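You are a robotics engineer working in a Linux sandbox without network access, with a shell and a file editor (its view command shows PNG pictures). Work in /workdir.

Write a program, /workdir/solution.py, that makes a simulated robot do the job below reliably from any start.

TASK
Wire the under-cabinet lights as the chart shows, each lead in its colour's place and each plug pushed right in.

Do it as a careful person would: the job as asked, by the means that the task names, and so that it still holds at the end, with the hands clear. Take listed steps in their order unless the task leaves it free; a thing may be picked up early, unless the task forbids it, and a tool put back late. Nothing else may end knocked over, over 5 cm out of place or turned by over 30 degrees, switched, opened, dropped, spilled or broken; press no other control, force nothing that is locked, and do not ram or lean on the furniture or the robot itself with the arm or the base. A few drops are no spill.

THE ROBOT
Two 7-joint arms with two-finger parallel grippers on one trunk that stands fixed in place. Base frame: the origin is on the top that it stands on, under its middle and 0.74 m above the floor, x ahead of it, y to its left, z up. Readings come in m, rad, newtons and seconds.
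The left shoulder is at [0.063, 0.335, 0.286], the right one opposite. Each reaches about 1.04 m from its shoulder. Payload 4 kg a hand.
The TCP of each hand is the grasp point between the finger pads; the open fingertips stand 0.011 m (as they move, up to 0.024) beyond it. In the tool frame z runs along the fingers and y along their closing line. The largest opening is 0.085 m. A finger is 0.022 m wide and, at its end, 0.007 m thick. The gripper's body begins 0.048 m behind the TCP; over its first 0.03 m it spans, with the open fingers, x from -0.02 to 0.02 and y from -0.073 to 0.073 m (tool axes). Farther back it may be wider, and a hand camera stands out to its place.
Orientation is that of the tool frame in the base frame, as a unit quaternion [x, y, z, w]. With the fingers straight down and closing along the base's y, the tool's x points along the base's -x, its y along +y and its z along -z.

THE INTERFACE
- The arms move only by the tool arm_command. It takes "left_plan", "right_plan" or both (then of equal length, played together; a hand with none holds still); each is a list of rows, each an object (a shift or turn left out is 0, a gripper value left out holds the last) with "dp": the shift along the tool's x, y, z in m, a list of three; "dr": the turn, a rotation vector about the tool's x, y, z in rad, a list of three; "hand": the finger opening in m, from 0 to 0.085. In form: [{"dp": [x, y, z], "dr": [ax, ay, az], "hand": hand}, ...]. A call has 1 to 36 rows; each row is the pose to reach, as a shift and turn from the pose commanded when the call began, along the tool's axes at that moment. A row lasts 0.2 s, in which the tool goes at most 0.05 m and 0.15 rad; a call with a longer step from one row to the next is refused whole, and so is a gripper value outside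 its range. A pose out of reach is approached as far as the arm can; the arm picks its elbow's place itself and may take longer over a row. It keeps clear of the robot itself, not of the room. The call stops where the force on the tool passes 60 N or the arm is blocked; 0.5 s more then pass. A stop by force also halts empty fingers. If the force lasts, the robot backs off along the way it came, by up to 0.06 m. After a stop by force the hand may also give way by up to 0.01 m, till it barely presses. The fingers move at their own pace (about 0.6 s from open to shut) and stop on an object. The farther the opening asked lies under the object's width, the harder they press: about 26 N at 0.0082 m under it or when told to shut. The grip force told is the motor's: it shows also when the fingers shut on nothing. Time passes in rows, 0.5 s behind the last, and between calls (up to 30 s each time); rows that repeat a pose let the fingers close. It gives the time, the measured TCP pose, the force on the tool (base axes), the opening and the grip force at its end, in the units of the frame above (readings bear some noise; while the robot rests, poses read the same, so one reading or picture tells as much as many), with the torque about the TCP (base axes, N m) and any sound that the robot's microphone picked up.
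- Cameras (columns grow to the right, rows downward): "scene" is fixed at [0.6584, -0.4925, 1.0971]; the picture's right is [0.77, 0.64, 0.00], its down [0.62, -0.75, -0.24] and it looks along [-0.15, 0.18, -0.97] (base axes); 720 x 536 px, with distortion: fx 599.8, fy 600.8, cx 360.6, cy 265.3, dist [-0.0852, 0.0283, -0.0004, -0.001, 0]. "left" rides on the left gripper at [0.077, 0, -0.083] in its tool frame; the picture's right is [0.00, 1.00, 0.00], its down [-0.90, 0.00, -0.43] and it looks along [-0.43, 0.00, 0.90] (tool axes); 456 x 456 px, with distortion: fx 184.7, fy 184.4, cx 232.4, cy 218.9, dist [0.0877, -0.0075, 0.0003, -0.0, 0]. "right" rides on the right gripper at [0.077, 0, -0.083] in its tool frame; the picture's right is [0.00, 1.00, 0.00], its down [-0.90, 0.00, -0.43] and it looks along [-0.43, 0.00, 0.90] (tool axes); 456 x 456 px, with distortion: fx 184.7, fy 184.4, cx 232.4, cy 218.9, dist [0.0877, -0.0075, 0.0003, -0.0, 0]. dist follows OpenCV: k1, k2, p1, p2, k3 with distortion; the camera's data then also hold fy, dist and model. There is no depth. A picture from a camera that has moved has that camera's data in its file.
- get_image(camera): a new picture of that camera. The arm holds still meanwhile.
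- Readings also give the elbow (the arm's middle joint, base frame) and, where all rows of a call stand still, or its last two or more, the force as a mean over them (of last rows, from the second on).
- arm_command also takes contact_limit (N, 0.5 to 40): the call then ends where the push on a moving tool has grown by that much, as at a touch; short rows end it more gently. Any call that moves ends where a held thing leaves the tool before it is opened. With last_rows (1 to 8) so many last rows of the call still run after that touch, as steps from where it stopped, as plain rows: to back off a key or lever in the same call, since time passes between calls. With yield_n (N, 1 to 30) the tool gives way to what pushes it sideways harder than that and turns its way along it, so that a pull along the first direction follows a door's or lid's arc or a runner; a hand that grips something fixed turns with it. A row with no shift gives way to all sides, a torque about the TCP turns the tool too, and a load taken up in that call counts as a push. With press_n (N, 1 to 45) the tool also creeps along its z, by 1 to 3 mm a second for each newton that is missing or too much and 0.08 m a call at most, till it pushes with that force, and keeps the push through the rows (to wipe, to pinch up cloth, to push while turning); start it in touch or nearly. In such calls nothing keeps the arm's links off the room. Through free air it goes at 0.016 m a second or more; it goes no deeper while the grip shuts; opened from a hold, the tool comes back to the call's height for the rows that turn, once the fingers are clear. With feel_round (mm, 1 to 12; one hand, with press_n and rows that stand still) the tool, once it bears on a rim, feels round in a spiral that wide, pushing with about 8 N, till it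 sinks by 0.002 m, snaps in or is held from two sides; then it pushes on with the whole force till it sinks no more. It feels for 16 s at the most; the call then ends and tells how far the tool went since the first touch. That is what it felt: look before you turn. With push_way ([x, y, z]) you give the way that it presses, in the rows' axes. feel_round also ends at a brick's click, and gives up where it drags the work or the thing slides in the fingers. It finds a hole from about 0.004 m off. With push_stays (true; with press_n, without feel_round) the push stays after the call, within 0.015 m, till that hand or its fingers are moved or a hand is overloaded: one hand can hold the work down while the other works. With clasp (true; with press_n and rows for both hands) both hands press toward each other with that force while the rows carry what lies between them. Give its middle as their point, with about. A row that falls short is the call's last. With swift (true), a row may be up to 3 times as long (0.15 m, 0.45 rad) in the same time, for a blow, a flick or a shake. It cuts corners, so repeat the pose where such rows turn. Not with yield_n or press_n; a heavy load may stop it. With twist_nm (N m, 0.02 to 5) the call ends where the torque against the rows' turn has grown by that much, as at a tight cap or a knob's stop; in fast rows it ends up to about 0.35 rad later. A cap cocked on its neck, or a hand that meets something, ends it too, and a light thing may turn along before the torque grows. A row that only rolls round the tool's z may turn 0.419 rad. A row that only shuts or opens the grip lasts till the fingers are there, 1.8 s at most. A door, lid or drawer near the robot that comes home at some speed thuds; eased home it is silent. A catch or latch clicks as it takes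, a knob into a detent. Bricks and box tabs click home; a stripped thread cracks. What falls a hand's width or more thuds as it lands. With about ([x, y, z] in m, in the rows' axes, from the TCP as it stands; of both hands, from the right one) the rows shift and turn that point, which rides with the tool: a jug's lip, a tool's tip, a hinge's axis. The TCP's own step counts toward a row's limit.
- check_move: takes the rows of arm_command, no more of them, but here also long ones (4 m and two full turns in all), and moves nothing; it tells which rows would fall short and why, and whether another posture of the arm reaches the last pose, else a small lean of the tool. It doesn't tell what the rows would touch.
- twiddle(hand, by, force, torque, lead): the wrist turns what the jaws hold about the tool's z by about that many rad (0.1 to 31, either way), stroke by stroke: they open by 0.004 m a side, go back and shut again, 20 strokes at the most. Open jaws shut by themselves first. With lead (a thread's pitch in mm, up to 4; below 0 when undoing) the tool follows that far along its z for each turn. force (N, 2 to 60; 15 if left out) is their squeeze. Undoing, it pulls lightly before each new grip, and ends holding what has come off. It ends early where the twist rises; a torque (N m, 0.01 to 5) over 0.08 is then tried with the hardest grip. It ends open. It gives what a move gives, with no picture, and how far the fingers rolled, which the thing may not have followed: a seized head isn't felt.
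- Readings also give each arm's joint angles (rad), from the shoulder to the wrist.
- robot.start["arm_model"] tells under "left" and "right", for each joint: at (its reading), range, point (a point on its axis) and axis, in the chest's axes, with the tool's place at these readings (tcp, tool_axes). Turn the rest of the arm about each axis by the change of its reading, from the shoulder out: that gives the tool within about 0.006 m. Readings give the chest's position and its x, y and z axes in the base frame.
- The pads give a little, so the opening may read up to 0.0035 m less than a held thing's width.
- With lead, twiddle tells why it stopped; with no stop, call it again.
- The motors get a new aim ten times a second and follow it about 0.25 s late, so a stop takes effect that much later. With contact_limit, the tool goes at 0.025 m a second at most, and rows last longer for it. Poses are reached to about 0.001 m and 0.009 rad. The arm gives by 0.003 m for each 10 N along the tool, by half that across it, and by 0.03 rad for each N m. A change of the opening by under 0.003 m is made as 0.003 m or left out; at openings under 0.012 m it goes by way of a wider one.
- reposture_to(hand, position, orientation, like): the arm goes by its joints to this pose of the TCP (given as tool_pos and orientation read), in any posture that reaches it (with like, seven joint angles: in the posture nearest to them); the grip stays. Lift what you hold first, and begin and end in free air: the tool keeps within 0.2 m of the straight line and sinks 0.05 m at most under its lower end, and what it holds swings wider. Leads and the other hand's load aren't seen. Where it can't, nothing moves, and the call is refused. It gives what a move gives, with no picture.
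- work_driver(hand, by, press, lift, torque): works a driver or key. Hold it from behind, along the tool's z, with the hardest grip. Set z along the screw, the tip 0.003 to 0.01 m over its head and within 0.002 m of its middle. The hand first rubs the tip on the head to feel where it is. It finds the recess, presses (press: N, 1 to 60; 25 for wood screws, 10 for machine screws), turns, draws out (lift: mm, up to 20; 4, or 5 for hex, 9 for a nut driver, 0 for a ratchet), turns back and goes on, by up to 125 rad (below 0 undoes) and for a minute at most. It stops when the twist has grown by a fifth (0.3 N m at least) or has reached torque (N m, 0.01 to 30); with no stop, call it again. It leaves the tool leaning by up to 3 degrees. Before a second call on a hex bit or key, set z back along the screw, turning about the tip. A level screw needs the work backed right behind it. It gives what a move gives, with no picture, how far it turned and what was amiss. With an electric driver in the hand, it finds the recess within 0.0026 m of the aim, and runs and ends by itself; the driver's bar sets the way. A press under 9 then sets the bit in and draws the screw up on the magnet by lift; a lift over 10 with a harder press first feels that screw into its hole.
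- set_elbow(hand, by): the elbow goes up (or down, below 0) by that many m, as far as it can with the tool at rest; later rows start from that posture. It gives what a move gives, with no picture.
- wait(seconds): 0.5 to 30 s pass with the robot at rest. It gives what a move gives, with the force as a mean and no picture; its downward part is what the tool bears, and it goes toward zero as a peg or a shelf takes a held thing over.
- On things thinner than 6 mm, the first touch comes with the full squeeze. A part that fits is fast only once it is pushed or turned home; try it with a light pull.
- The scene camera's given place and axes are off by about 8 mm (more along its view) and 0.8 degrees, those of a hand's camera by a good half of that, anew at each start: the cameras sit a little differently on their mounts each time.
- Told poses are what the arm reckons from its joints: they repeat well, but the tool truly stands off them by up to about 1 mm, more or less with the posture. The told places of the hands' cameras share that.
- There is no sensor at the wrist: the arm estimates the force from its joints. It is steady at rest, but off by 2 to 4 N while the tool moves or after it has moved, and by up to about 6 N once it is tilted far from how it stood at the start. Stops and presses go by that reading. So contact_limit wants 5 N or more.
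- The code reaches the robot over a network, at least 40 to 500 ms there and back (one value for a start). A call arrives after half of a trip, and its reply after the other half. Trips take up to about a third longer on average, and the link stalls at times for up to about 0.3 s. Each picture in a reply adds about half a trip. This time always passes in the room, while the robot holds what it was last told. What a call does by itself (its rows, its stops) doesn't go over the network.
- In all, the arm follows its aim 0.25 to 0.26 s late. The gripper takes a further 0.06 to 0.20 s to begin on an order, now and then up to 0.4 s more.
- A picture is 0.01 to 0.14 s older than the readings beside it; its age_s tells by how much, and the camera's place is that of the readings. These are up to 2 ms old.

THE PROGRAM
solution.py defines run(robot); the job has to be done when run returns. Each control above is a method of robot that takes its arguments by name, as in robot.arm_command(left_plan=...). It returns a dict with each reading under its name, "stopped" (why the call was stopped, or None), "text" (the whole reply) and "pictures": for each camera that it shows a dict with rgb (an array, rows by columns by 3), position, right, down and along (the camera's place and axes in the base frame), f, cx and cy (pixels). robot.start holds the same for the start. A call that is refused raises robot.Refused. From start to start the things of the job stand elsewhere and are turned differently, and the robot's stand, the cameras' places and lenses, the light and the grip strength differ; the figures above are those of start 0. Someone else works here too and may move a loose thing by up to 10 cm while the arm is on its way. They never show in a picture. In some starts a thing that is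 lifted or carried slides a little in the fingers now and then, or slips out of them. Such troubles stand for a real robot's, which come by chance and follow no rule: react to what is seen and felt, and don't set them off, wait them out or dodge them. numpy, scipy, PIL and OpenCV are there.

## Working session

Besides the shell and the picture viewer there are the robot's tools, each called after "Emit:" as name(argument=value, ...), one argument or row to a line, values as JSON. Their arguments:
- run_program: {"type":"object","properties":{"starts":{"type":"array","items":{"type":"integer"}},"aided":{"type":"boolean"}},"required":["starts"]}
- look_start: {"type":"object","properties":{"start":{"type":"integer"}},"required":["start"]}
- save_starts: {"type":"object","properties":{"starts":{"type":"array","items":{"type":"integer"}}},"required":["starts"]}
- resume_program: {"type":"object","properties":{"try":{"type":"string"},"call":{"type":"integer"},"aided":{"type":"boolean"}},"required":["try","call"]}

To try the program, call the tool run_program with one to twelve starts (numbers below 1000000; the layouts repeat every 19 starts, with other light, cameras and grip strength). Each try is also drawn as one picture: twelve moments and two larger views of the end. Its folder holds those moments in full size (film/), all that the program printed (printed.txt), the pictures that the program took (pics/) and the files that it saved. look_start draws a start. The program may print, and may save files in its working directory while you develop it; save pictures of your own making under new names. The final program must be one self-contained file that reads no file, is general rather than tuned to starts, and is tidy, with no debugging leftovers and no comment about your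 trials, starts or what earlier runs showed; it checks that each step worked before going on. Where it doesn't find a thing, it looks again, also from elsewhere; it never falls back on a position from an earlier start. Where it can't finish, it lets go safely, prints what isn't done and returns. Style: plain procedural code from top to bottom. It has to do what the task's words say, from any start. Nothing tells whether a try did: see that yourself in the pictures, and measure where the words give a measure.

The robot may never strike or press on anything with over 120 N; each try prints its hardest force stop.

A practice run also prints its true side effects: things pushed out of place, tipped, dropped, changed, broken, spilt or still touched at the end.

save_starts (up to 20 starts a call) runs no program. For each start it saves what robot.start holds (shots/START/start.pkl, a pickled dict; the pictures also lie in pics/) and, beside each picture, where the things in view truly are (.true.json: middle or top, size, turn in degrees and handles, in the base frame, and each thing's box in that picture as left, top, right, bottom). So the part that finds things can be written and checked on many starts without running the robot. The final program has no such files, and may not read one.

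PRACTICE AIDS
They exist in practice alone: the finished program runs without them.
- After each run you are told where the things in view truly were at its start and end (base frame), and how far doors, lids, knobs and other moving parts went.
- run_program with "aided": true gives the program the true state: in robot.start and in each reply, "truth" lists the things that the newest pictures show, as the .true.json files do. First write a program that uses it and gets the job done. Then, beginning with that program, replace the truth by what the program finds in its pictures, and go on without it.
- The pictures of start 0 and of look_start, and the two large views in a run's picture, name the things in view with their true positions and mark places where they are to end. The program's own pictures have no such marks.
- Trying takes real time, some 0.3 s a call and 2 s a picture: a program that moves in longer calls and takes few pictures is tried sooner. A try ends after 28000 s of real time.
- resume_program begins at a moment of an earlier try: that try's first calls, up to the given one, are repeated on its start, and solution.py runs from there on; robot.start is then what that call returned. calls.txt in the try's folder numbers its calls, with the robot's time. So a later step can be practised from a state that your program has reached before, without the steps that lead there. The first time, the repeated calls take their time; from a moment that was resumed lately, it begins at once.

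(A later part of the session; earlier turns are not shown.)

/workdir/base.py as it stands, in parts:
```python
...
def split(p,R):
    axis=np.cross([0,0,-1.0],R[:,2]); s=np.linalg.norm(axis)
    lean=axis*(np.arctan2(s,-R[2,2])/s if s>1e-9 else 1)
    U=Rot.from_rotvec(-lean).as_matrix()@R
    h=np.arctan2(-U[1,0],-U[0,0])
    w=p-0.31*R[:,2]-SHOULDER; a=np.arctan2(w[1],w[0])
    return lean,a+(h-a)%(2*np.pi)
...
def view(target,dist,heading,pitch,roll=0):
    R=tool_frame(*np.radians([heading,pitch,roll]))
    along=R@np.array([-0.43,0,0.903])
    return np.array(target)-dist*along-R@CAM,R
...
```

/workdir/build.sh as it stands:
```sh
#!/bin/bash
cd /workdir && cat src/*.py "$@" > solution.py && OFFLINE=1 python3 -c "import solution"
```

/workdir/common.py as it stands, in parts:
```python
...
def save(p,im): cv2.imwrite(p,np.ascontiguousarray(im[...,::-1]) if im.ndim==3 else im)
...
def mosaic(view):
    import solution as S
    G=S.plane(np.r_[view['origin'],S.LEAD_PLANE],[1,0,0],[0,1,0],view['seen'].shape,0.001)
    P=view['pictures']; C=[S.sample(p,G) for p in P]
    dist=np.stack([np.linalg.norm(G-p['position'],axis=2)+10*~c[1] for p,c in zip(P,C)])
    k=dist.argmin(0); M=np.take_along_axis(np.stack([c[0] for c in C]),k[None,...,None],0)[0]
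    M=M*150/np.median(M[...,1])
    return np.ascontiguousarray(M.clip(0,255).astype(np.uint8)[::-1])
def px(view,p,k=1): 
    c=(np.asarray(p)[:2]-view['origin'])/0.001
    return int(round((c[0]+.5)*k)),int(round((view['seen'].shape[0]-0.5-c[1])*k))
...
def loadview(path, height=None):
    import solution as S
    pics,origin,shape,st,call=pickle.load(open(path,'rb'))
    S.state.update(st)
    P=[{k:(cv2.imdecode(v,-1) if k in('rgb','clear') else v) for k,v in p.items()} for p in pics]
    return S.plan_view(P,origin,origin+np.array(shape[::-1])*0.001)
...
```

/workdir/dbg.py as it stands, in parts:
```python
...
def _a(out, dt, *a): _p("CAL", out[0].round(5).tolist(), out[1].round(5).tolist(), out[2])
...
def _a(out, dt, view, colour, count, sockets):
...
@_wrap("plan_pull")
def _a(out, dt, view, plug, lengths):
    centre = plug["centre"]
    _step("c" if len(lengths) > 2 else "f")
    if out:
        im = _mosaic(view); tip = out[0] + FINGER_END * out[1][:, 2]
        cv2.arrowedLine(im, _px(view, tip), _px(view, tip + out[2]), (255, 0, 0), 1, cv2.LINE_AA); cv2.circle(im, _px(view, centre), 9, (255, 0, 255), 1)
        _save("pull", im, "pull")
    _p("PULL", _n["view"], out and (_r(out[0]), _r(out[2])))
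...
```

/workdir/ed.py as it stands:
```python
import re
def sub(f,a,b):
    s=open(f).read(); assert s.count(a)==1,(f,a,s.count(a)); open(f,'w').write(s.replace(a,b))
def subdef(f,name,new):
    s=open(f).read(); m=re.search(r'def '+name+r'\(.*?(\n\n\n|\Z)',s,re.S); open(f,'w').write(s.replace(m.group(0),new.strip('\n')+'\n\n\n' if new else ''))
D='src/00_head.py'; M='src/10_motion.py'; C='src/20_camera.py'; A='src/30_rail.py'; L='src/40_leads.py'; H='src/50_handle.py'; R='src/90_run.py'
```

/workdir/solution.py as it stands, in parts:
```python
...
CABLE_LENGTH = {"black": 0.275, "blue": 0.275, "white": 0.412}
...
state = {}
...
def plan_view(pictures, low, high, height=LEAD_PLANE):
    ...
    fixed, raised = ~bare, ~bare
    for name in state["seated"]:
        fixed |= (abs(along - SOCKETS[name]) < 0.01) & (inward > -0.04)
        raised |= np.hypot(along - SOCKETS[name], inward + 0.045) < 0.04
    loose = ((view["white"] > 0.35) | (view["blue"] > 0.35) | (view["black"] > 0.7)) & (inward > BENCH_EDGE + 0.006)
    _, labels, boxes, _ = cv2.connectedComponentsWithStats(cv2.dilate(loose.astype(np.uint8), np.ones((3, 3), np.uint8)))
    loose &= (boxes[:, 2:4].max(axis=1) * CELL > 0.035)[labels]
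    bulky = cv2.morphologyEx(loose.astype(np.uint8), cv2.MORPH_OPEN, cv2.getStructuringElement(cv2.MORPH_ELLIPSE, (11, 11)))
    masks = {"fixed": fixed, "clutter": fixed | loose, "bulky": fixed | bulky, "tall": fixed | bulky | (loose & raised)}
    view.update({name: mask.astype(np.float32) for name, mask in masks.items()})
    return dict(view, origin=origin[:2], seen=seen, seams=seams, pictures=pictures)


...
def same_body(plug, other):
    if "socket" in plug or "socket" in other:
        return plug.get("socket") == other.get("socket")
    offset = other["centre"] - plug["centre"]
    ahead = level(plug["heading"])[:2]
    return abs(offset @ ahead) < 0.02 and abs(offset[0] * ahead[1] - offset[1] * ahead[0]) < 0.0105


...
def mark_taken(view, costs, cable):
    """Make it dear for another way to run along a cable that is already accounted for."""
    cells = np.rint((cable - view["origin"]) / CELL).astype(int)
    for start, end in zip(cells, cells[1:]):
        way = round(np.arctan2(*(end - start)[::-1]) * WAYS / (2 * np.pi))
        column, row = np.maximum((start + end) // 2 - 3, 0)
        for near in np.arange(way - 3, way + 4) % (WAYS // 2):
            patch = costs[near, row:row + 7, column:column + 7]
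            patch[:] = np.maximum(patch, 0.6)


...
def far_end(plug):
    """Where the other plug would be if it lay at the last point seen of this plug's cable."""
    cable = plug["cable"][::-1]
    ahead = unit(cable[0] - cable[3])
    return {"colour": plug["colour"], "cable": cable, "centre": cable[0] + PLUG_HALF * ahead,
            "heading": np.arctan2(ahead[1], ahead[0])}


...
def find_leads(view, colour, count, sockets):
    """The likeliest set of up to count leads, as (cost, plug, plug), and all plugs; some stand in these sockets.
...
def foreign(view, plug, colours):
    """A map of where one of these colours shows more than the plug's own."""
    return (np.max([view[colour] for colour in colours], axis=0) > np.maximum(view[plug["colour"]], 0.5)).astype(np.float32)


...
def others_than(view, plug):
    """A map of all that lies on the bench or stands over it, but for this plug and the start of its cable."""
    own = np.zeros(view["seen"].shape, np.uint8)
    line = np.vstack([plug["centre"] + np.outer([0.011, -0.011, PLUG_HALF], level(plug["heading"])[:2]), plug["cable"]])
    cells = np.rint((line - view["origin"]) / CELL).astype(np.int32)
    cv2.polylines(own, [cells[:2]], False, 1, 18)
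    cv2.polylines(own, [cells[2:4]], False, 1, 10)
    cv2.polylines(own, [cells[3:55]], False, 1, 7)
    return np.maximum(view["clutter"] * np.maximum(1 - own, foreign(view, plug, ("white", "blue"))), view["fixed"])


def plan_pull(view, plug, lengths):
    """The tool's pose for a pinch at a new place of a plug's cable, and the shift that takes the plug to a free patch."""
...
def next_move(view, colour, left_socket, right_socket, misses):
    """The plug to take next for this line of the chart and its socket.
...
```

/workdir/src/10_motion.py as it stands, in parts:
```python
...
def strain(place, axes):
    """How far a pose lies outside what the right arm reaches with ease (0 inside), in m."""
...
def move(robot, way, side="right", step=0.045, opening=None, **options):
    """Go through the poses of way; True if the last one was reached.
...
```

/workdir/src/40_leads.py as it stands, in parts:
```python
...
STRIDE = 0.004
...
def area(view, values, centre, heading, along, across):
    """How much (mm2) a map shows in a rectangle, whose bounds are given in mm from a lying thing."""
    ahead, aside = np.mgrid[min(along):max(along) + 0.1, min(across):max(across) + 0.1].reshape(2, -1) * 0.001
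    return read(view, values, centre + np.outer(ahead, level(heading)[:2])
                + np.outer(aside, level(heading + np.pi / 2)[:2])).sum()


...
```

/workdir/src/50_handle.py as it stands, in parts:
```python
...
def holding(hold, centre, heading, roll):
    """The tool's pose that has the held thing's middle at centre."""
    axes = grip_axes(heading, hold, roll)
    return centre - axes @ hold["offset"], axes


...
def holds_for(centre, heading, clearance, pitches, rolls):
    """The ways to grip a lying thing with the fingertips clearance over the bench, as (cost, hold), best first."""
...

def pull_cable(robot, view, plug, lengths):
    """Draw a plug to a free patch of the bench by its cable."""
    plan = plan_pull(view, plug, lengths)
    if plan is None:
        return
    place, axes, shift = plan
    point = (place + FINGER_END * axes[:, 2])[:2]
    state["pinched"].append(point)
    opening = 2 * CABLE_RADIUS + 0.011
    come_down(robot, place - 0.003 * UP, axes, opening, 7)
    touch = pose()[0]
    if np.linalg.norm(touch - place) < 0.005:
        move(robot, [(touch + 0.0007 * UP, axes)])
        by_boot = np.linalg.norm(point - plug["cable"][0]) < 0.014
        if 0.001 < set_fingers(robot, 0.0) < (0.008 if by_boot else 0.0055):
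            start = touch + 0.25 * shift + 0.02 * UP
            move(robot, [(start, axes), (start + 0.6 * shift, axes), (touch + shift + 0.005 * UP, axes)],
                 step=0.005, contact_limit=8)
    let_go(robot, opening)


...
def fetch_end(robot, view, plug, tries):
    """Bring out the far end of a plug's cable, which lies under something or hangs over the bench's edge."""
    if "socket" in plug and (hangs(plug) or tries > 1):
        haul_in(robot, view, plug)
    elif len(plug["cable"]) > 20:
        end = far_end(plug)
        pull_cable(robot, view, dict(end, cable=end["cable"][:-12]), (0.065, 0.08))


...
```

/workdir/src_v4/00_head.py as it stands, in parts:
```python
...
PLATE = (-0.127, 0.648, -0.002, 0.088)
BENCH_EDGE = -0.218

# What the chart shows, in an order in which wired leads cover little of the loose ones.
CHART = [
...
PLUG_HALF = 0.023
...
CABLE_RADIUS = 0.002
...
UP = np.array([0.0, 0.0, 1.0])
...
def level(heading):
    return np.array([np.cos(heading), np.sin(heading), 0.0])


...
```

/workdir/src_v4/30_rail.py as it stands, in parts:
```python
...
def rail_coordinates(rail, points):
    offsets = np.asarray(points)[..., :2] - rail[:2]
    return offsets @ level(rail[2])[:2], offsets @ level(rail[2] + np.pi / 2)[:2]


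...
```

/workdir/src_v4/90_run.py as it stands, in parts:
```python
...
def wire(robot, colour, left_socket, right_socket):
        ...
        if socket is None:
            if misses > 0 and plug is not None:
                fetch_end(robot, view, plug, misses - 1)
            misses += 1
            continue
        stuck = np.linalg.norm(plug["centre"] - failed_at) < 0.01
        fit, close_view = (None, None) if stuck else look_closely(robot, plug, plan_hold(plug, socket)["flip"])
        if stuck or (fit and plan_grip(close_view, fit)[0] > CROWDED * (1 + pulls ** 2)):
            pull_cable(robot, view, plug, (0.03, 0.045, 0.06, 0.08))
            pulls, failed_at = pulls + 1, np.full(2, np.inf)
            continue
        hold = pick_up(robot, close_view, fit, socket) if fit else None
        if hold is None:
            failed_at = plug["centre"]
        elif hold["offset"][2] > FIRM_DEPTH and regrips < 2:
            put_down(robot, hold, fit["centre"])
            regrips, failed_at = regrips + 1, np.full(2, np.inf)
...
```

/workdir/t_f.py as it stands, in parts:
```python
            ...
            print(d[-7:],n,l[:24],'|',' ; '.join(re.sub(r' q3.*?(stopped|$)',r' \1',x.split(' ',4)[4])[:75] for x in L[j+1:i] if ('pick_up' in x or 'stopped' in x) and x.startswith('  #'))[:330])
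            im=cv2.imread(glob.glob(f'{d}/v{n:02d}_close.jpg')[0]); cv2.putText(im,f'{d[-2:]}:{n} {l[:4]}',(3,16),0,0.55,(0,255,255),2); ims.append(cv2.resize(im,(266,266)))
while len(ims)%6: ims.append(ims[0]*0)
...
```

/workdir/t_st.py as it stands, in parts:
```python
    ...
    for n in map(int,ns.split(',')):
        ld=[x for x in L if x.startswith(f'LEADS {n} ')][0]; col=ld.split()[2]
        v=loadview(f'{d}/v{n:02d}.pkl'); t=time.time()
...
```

View /workdir/v/a.png

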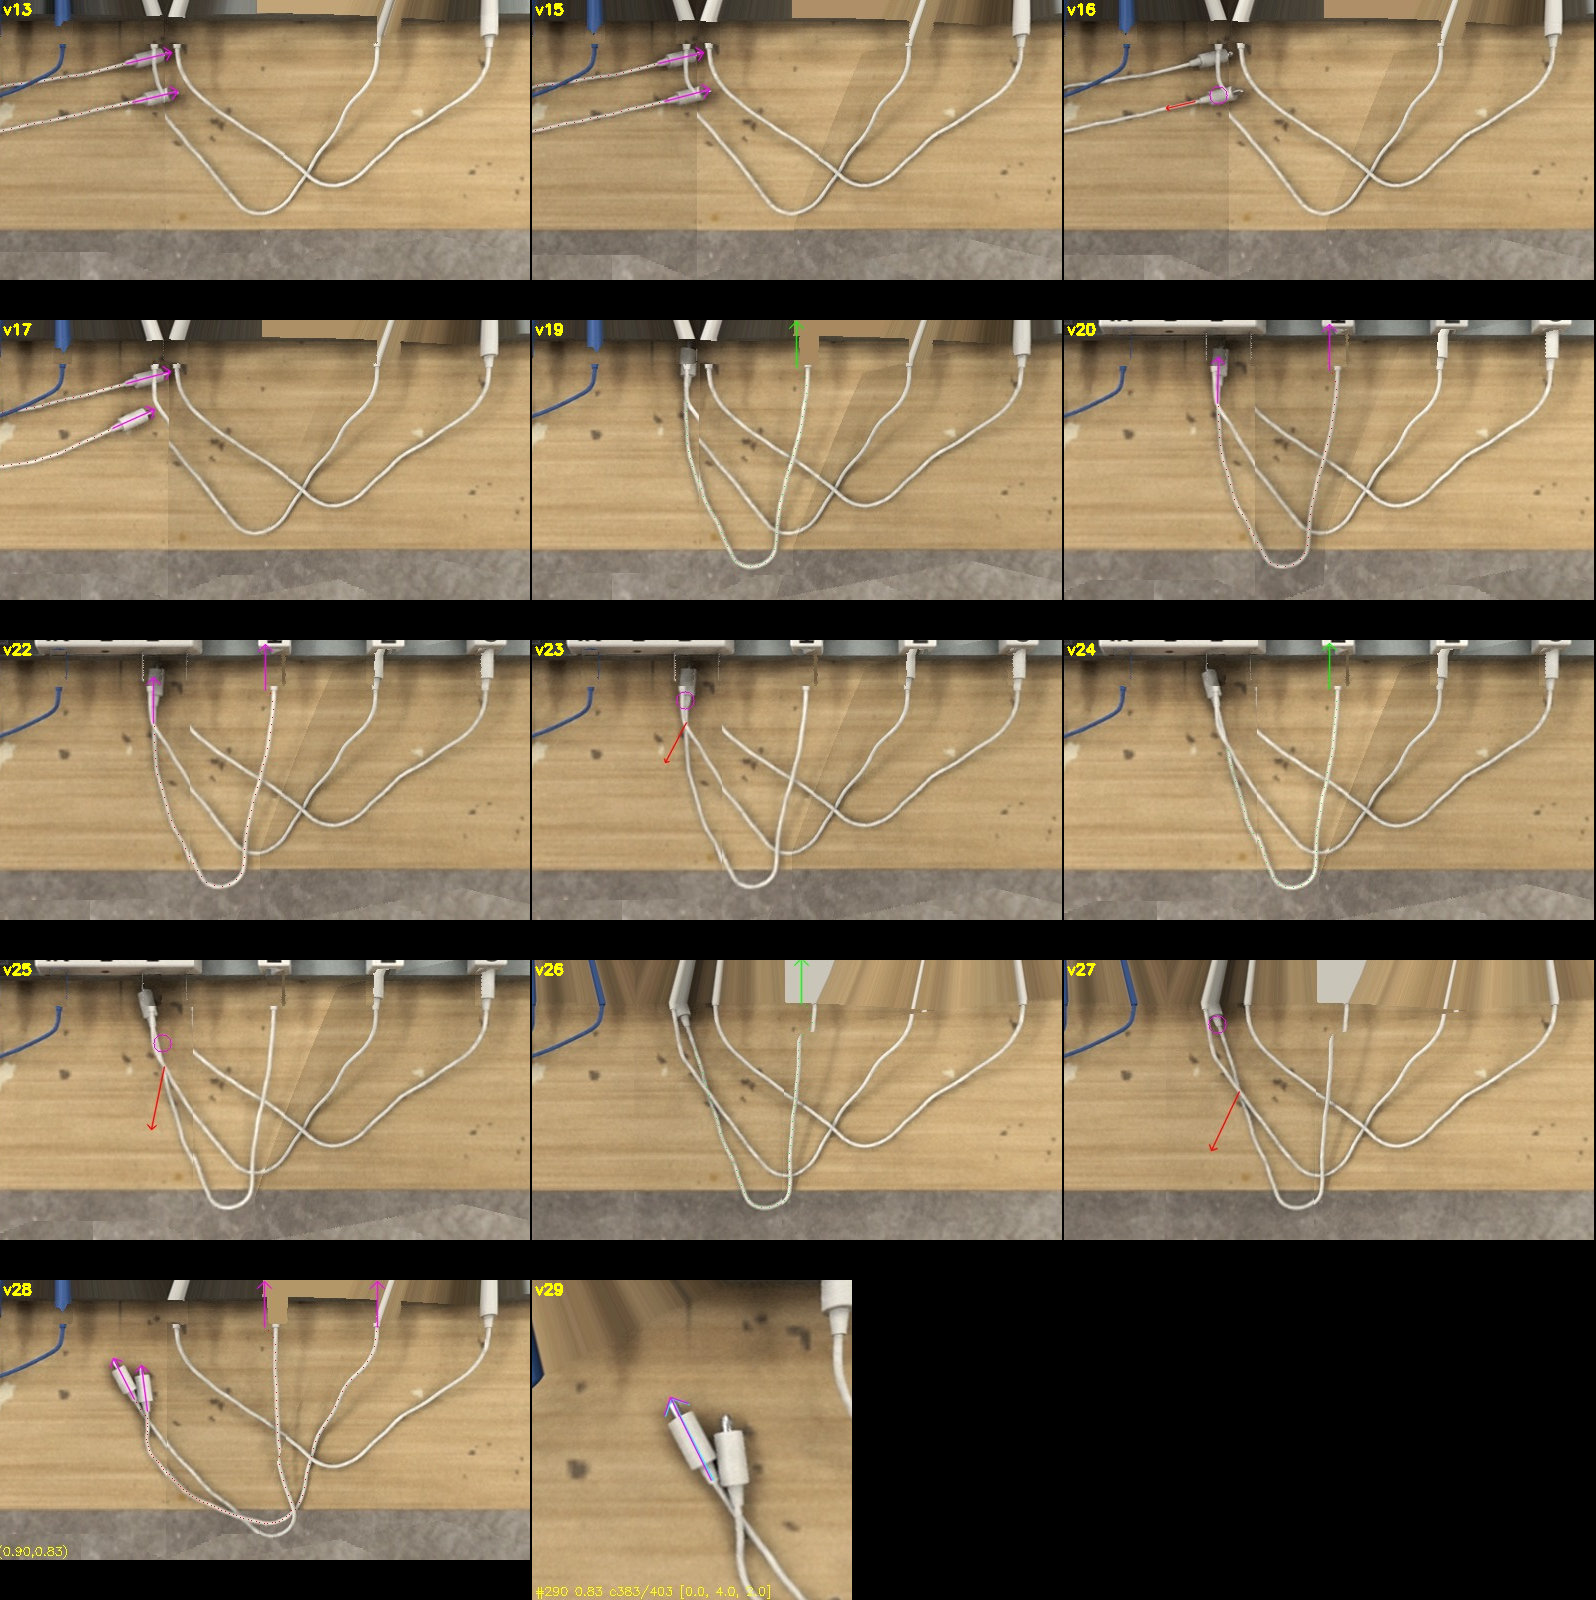

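```bash
cd /workdir && python3 - <<'E'
from ed import *
sub(L,'''        column, row = np.maximum((start + end) // 2 - 3, 0)
''','''        column, row = np.maximum((start + end) // 2 - 3, 0)
        view["wired"][row + 1:row + 6, column + 1:column + 6] = 1
''')
sub(L,'''    masks = {"fixed": fixed, "clutter": fixed | loose, "bulky": fixed | bulky, "tall": fixed | bulky | (loose & raised)}
''','''    masks = {"fixed": fixed, "wired": fixed, "clutter": fixed | loose, "bulky": fixed | bulky,
             "tall": fixed | bulky | (loose & raised)}
''')
sub(L,'''    """Make it dear for another way to run along a cable that is already accounted for."""''','''    """Note a wired cable in the plan, and make it dear for another way to run along it."""''')
sub(H,'''foreign(view, plug, ("white", "blue"))), view["fixed"])''','''foreign(view, plug, ("white", "blue"))), view["wired"])''')
E
./build.sh dbg.py
cat > t_pull.py <<'E'
from common import *
import solution as S, sys
ims=[]
for a in sys.argv[1:]:
    d,ns=a.split(':')
    for n in map(int,ns.split(',')):
        v=loadview(f'runs/{d}/v{n:02d}.pkl'); S.state['view']=v
        L=[l for l in open(f'runs/{d}/log.txt') if l.startswith(f'LEADS {n} ')][0]; col=L.split()[2]
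        line=next(l for l in S.CHART if l[0]==col and not set(l[1:])<=S.state['seated'])
        plug,sock=S.next_move(v,*line,1)
        if sock is None: end=S.far_end(plug); plug=dict(end,cable=end['cable'][:-12]); lengths=(0.065,0.08)
        else: lengths=(0.03,0.045,0.06,0.08)
        place,axes,shift=S.plan_pull(v,plug,lengths); im=mosaic(v); tip=place+S.FINGER_END*axes[:,2]
        o=S.others_than(v,plug)[::-1]>0.5; im[o]=(im[o]*0.6+np.array([0,100,0])).astype(np.uint8)
        cv2.arrowedLine(im,px(v,tip),px(v,tip+shift),(255,0,0),1,cv2.LINE_AA); cv2.circle(im,px(v,plug['centre']),9,(255,0,255),1)
        u=int(np.clip(px(v,tip)[0]-190,0,600)); im=im[:,u:u+400].copy(); cv2.putText(im,f'{d[-2:]}:{n}',(3,270),0,0.5,(255,255,0),2); ims.append(im)
while len(ims)%4: ims.append(ims[0]*0)
save('v/a.png',np.vstack([np.hstack(ims[k:k+4]) for k in range(0,len(ims),4)]))
E
for s in 64 65 68 69 72; do echo $s $(grep -B3 -E "^PULL" runs/025_start$s/log.txt | grep -oE "^(LEADS|CLOSE|PULL) [0-9]+" | tr '\n' ' '); done; python3 t_pull.py 025_start71:22,24,26,28
```

```text
64 LEADS 19 PULL 20 LEADS 23 CLOSE 24 PULL 25 LEADS 27 CLOSE 28 PULL 29 LEADS 32 PULL 33
65 LEADS 9 CLOSE 10 PULL 11 LEADS 16 PULL 17 LEADS 24 CLOSE 25 PULL 26
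68 LEADS 14 PULL 15
69 LEADS 19 CLOSE 20 PULL 21 LEADS 24 CLOSE 25 PULL 26 LEADS 32 PULL 33
72 LEADS 7 PULL 8 LEADS 18 PULL 19 LEADS 20 CLOSE 21 PULL 22 LEADS 26 PULL 27 LEADS 30 PULL 31
```

View /workdir/v/a.png

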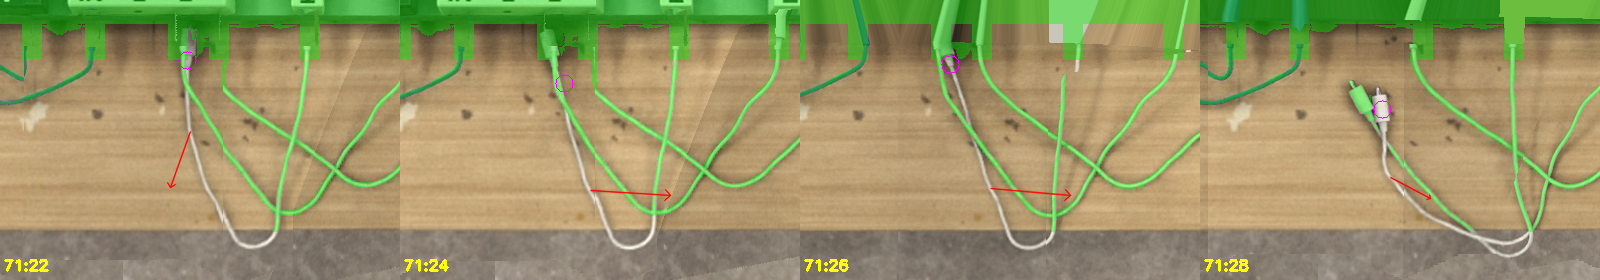

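```bash
cd /workdir && python3 - <<'E'
from ed import *
subdef(H,'plan_pull','''def drawn_to(plug, index, shift):
    """Where a plug ends when the point of its cable with this index is shifted: further back, the slack goes first."""
    if index < 4:
        return plug["centre"] + shift[:2]
    gap = plug["cable"][index] + shift[:2] - plug["centre"]
    return plug["centre"] + gap * max(0.0, 1 - (PLUG_HALF + index * STRIDE) / np.linalg.norm(gap))


def plan_pull(view, plug, least):
    """The tool's pose for a pinch at a new place of a plug's cable, and the shift that takes the plug to a free patch."""
    rail, cable, centre = state["rail"], plug["cable"], plug["centre"]
    others = others_than(view, plug)

    def astray(point, nearest, farthest):
        out = -rail_coordinates(rail, point)[1]
        return max(0.0, nearest - out, out - farthest)

    pinches = []
    for index in range(min(45, len(cable) - 3)):
        ahead = (cable[index - 3] if index > 2 else centre) - cable[index + 2]
        way = np.arctan2(ahead[1], ahead[0])
        cost = (2 * area(view, others, cable[index], way, (-12, 12), (-8, 8))
                + area(view, others, cable[index], way, (-12, 12), (-15, 15)) + 2.0 * index
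                + sum(100 for point in state["pinched"] if np.linalg.norm(point - cable[index]) < 0.012)
                + 7000 * astray(cable[index], 0.035, -BENCH_EDGE - 0.02))
        pinches.append((cost, index, way))
    options = []
    for cost, index, way in sorted(pinches)[:12]:
        point = np.r_[cable[index], CABLE_RADIUS]
        effort, hold = holds_for(point, way, 0.0, range(-35, 36, 5), (-5, 0, 5))[0]
        to_lowest_corner = np.interp(hold["pitch"], [-0.2, 0.2], [-0.008, 0.013])
        place, axes = holding(hold, point + to_lowest_corner * level(way), way, hold["roll"])
        for length in least + np.array([0.005, 0.02, 0.035, 0.055]):
            for swerve in np.radians(np.arange(-105, 106, 15)):
                shift = -length * level(way + swerve)
                goal = drawn_to(plug, index, shift)
                faults = (astray(goal, 0.045, SAFE_OUT) + astray(point + shift, 0.045, SAFE_OUT + 0.08)
                          + max(0.0, least - np.linalg.norm(goal - centre))
                          + strain(place + shift, axes) + strain(place, axes))
                crowd = area(view, others, goal, plug["heading"], (-22, 20), (-23, 23))
                options.append((cost + 0.6 * crowd + 3000 * faults + 1000 * effort + 10 * swerve ** 2 + 200 * length,
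                                place, axes, shift))
    return min(options, key=lambda option: option[0])[1:] if options else None
''')
sub(H,'def pull_cable(robot, view, plug, lengths):\n    """Draw a plug to a free patch of the bench by its cable."""\n    plan = plan_pull(view, plug, lengths)',
      'def pull_cable(robot, view, plug, least):\n    """Draw a plug by its cable to a free patch of the bench, at least so far away."""\n    plan = plan_pull(view, plug, least)')
sub(H,'''            start = touch + 0.25 * shift + 0.02 * UP
            move(robot, [(start, axes), (start + 0.6 * shift, axes), (touch + shift + 0.005 * UP, axes)],
                 step=0.005, contact_limit=8)
''','''            beyond = max(0.0, -rail_coordinates(state["rail"], point + shift[:2])[1] - SAFE_OUT)
            release = touch + shift + beyond * level(state["rail"][2] + np.pi / 2) + 0.005 * UP
            way = [touch + 0.25 * shift + 0.02 * UP, touch + shift + 0.015 * UP, release]
            move(robot, [(spot, axes) for spot in way], step=0.005, contact_limit=8)
''')
sub(H,'cable=end["cable"][:-12]), (0.065, 0.08))','cable=end["cable"][:-12]), 0.055)')
sub(R,'pull_cable(robot, view, plug, (0.03, 0.045, 0.06, 0.08))','pull_cable(robot, view, plug, 0.025)')
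sub(D,'BENCH_EDGE = -0.218\n','BENCH_EDGE = -0.218\nSAFE_OUT = 0.178\n')
sub('dbg.py','def _a(out, dt, view, plug, lengths):','def _a(out, dt, view, plug, least):')
sub('dbg.py','"c" if len(lengths) > 2 else "f"','"c" if least < 0.04 else "f"')
sub('t_pull.py','lengths=(0.065,0.08)','lengths=0.055'); sub('t_pull.py','lengths=(0.03,0.045,0.06,0.08)','lengths=0.025')
E
./build.sh dbg.py; (python3 t_pull.py 025_start71:15,22,24,26,28 025_start64:19,23,27,32 025_start65:9,16,24; cp v/a.png v/b.png) ; python3 t_pull.py 025_start68:14 025_start69:19,24,32 025_start72:7,18,20,26,30 023_start52:2,4 025_start75:15; python3 -c "
import cv2,numpy as np
cv2.imwrite('v/a.png',np.vstack([cv2.imread('v/b.png'),cv2.imread('v/a.png')]))"
```

```text
(no output)
```

View /workdir/v/a.png

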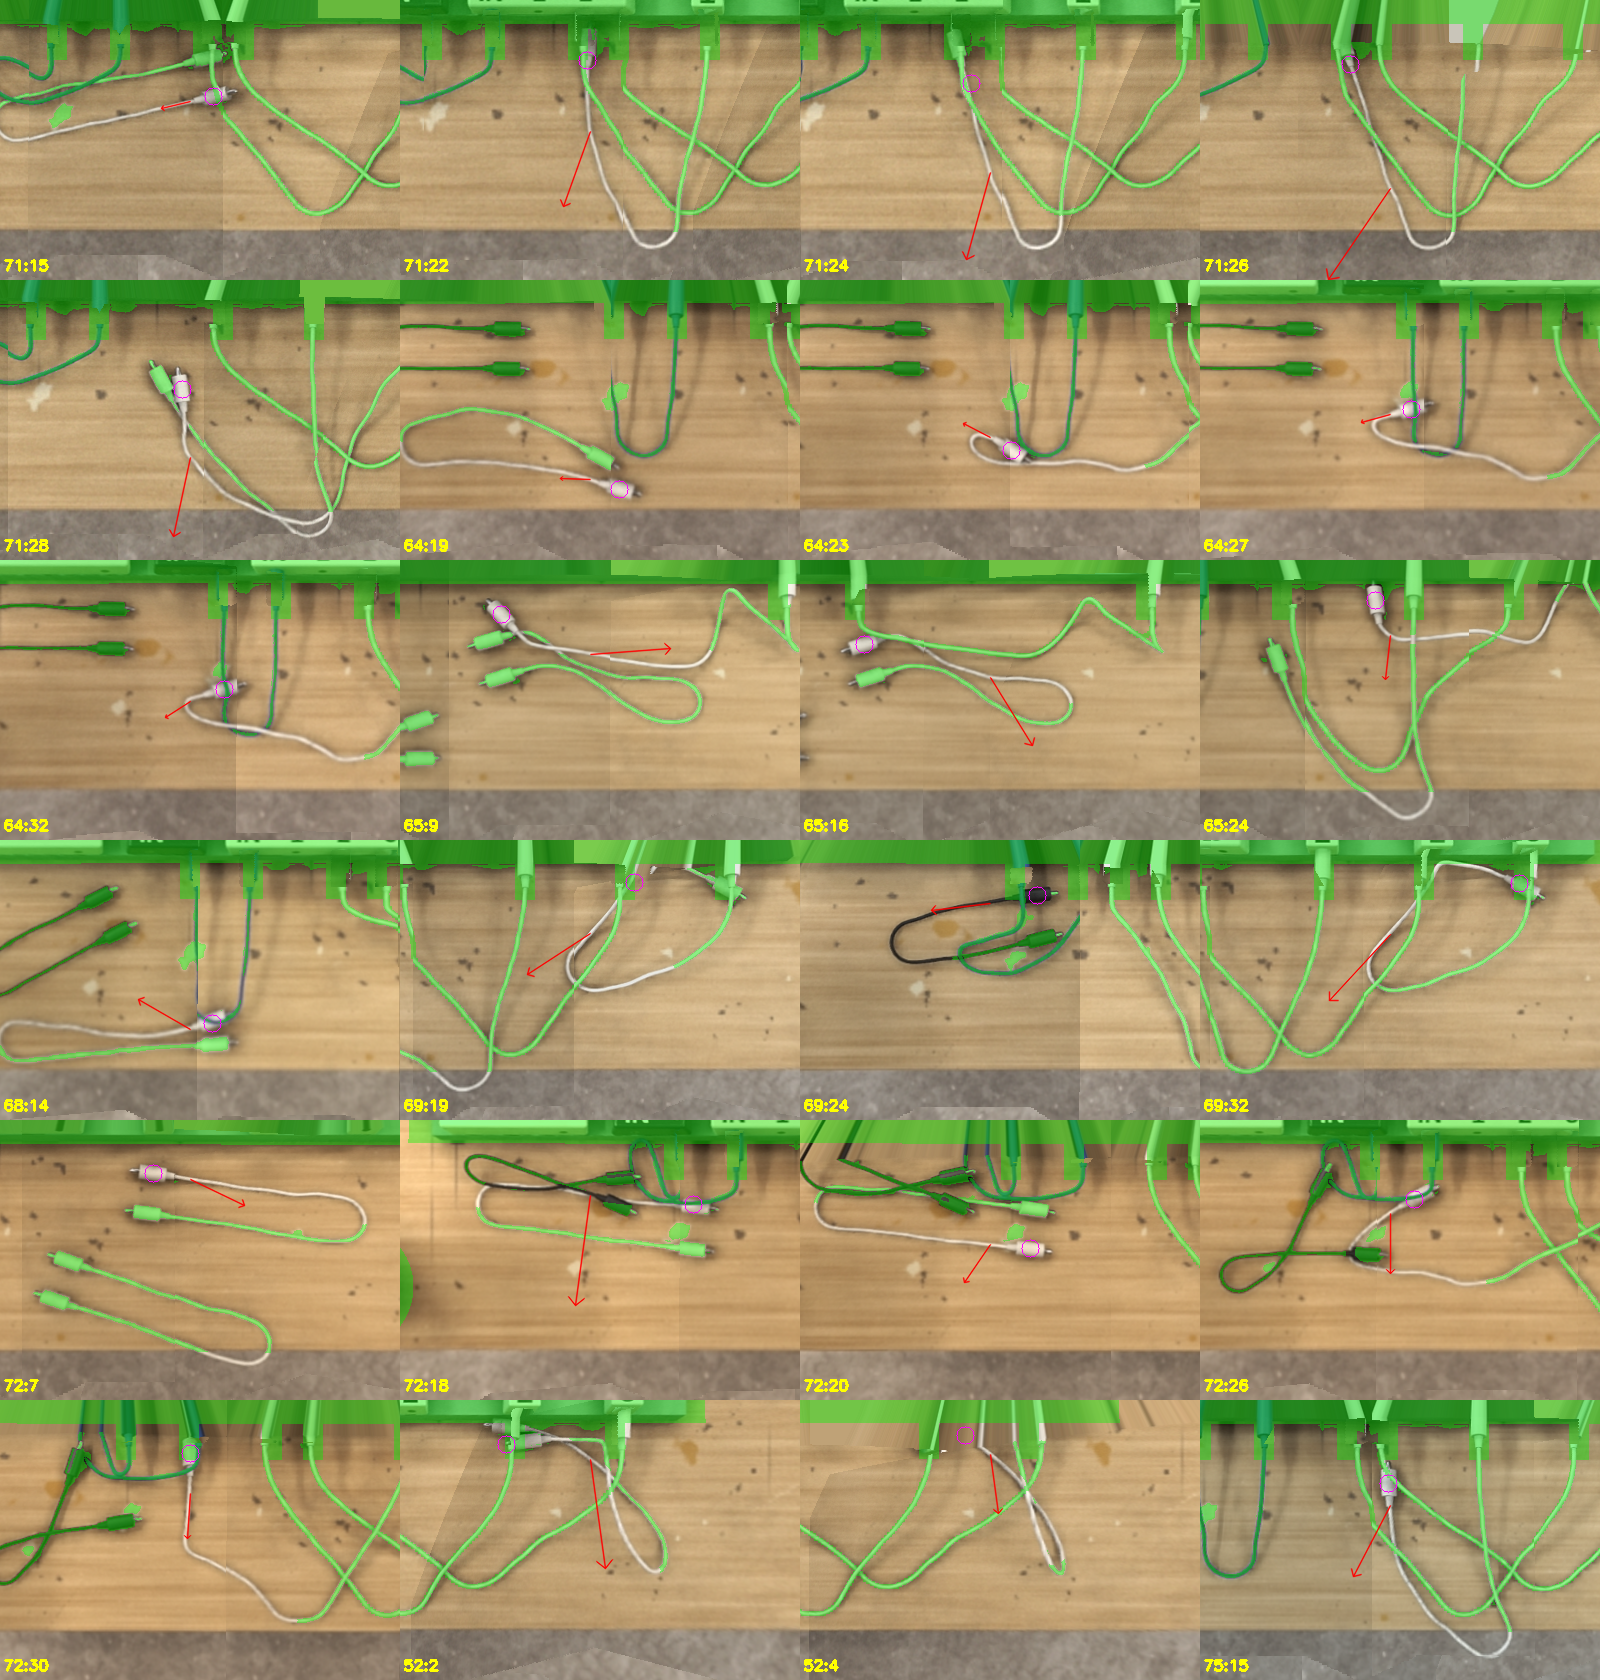

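```bash
cd /workdir && python3 - <<'E'
from ed import *
sub(H,'''foreign(view, plug, ("white", "blue"))), view["wired"])''','''foreign(view, plug, CABLE_LENGTH)), view["wired"])''')
E
./build.sh dbg.py; cp solution.py /tmp/sol_snapshot.py
cat > t_margin.py <<'E'
from common import *
import solution as S, sys
top=S.best_set; box={}
def spy(links,count):
    S.best_set=top; box['links']=links; out=top(links,count); S.best_set=spy; return out
S.best_set=spy
for d in sorted(glob.glob(f'runs/{int(sys.argv[1]):03d}_*')):
    out=[]
    for l in open(d+'/log.txt'):
        m=re.match(r"LEADS (\d+) white ([23]) (\[.+?\])",l)
        if m and m[3]!='[]' and not m[3].startswith('[]'):
            v=loadview(f'{d}/v{int(m[1]):02d}.pkl'); socks=eval(m[3]); n=int(m[2])
            leads,_=S.find_leads(v,'white',n,socks); links=box['links']; S.best_set=top
            best=top(links,n)[0]
            for s in socks:
                mine=[x for x in leads if x[1].get('socket')==s]
                if not mine: out.append(f'{m[1]}:none'); continue
                alt=[x for x in links if not (x[1].get('socket')==s and S.same_body(x[2],mine[0][2]))]
                c,ch=top(alt,n); has=any(x[1].get('socket')==s for x in ch)
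                out.append(f"{m[1]}:{mine[0][0]:.0f}+{c-best:.0f}{'' if has else '-'}({len(leads)}/{n})")
            S.best_set=spy
    print(d[5:],*out,flush=True)
E
(python3 t_margin.py 18 > /tmp/m18.txt &  python3 t_margin.py 25 > /tmp/m25.txt; wait); cat /tmp/m18.txt /tmp/m25.txt
```

```text
018_start38 7:10+40-(3/3) 11:7+43-(2/2)
018_start39 7:9+41-(3/3) 11:8+42-(2/2)
018_start40 7:7+43-(3/3) 11:8+42-(2/2)
018_start42 7:8+42-(3/3) 11:9+41-(2/2)
018_start43 7:8+15(3/3) 11:15+35-(2/2)
018_start45 7:9+41-(3/3) 11:6+44-(1/2)
018_start47 7:7+43-(3/3) 11:8+42-(2/2)
018_start48 7:6+44-(3/3) 11:6+44-(2/2)
018_start49 7:21+9(3/3) 11:25+25-(2/2)
018_start51 7:8+1(2/3) 11:7+43-(1/2)
018_start52 7:7+21-(2/3) 11:14+36-(1/2) 14:7+43-(1/2)
018_start54 7:9+41-(3/3) 18:9+41-(2/2)
025_start58 7:5+45-(3/3) 11:8+42-(2/2)
025_start60 11:9+41-(3/3) 13:6+44-(3/3) 17:9+41-(2/2)
025_start63 7:7+43-(3/3) 11:6+44-(2/2)
025_start64 11:11+39-(3/3) 15:7+43-(2/2)
025_start65 7:24+19(3/3) 9:27+1(3/3) 12:23+12(3/3) 20:31+19-(3/3) 20:9+41-(3/3) 22:31+19-(2/2) 24:33+17-(2/2) 24:7+21-(2/2) 27:32+18-(2/2) 27:7+21-(2/2)
025_start68 7:8+42-(2/3) 11:22+28-(2/2)
025_start69 7:11+39-(3/3) 9:9+41-(3/3) 13:none 13:8+30-(2/3) 15:none 17:none 17:10+40-(1/2) 19:none 19:8+42-(1/2) 22:none 22:7+43-(1/2)
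025_start70 7:7+4(3/3) 11:7+43-(1/2)
025_start71 7:9+33(3/3) 11:11+39-(2/2) 28:11+1(2/2) 28:16+1(2/2) 31:8+4(2/2) 31:15+4(2/2)
025_start72 11:6+44-(2/3) 15:7+43-(1/2)
025_start74 7:7+35(3/3) 14:7+43-(2/2)
025_start75 7:9+41-(3/3) 11:10+40-(2/2)
```

```bash
cd /workdir && python3 - <<'E'
from common import *
ims=[]
for d,n,m in (('018_start51',7,9),('025_start70',7,9),('025_start65',9,12),('018_start49',7,9),('025_start71',31,33)):
    row=[]
    for k in (n,m):
        im=cv2.imread(glob.glob(f'runs/{d}/v{k:02d}_*.jpg')[0])[:,200:1000]; cv2.putText(im,f'{d[-2:]}:{k}',(3,16),0,0.55,(0,255,255),2); row.append(im)
    ims.append(np.hstack(row))
cv2.imwrite('v/a.png',np.vstack(ims))
E
```

```text
(no output)
```

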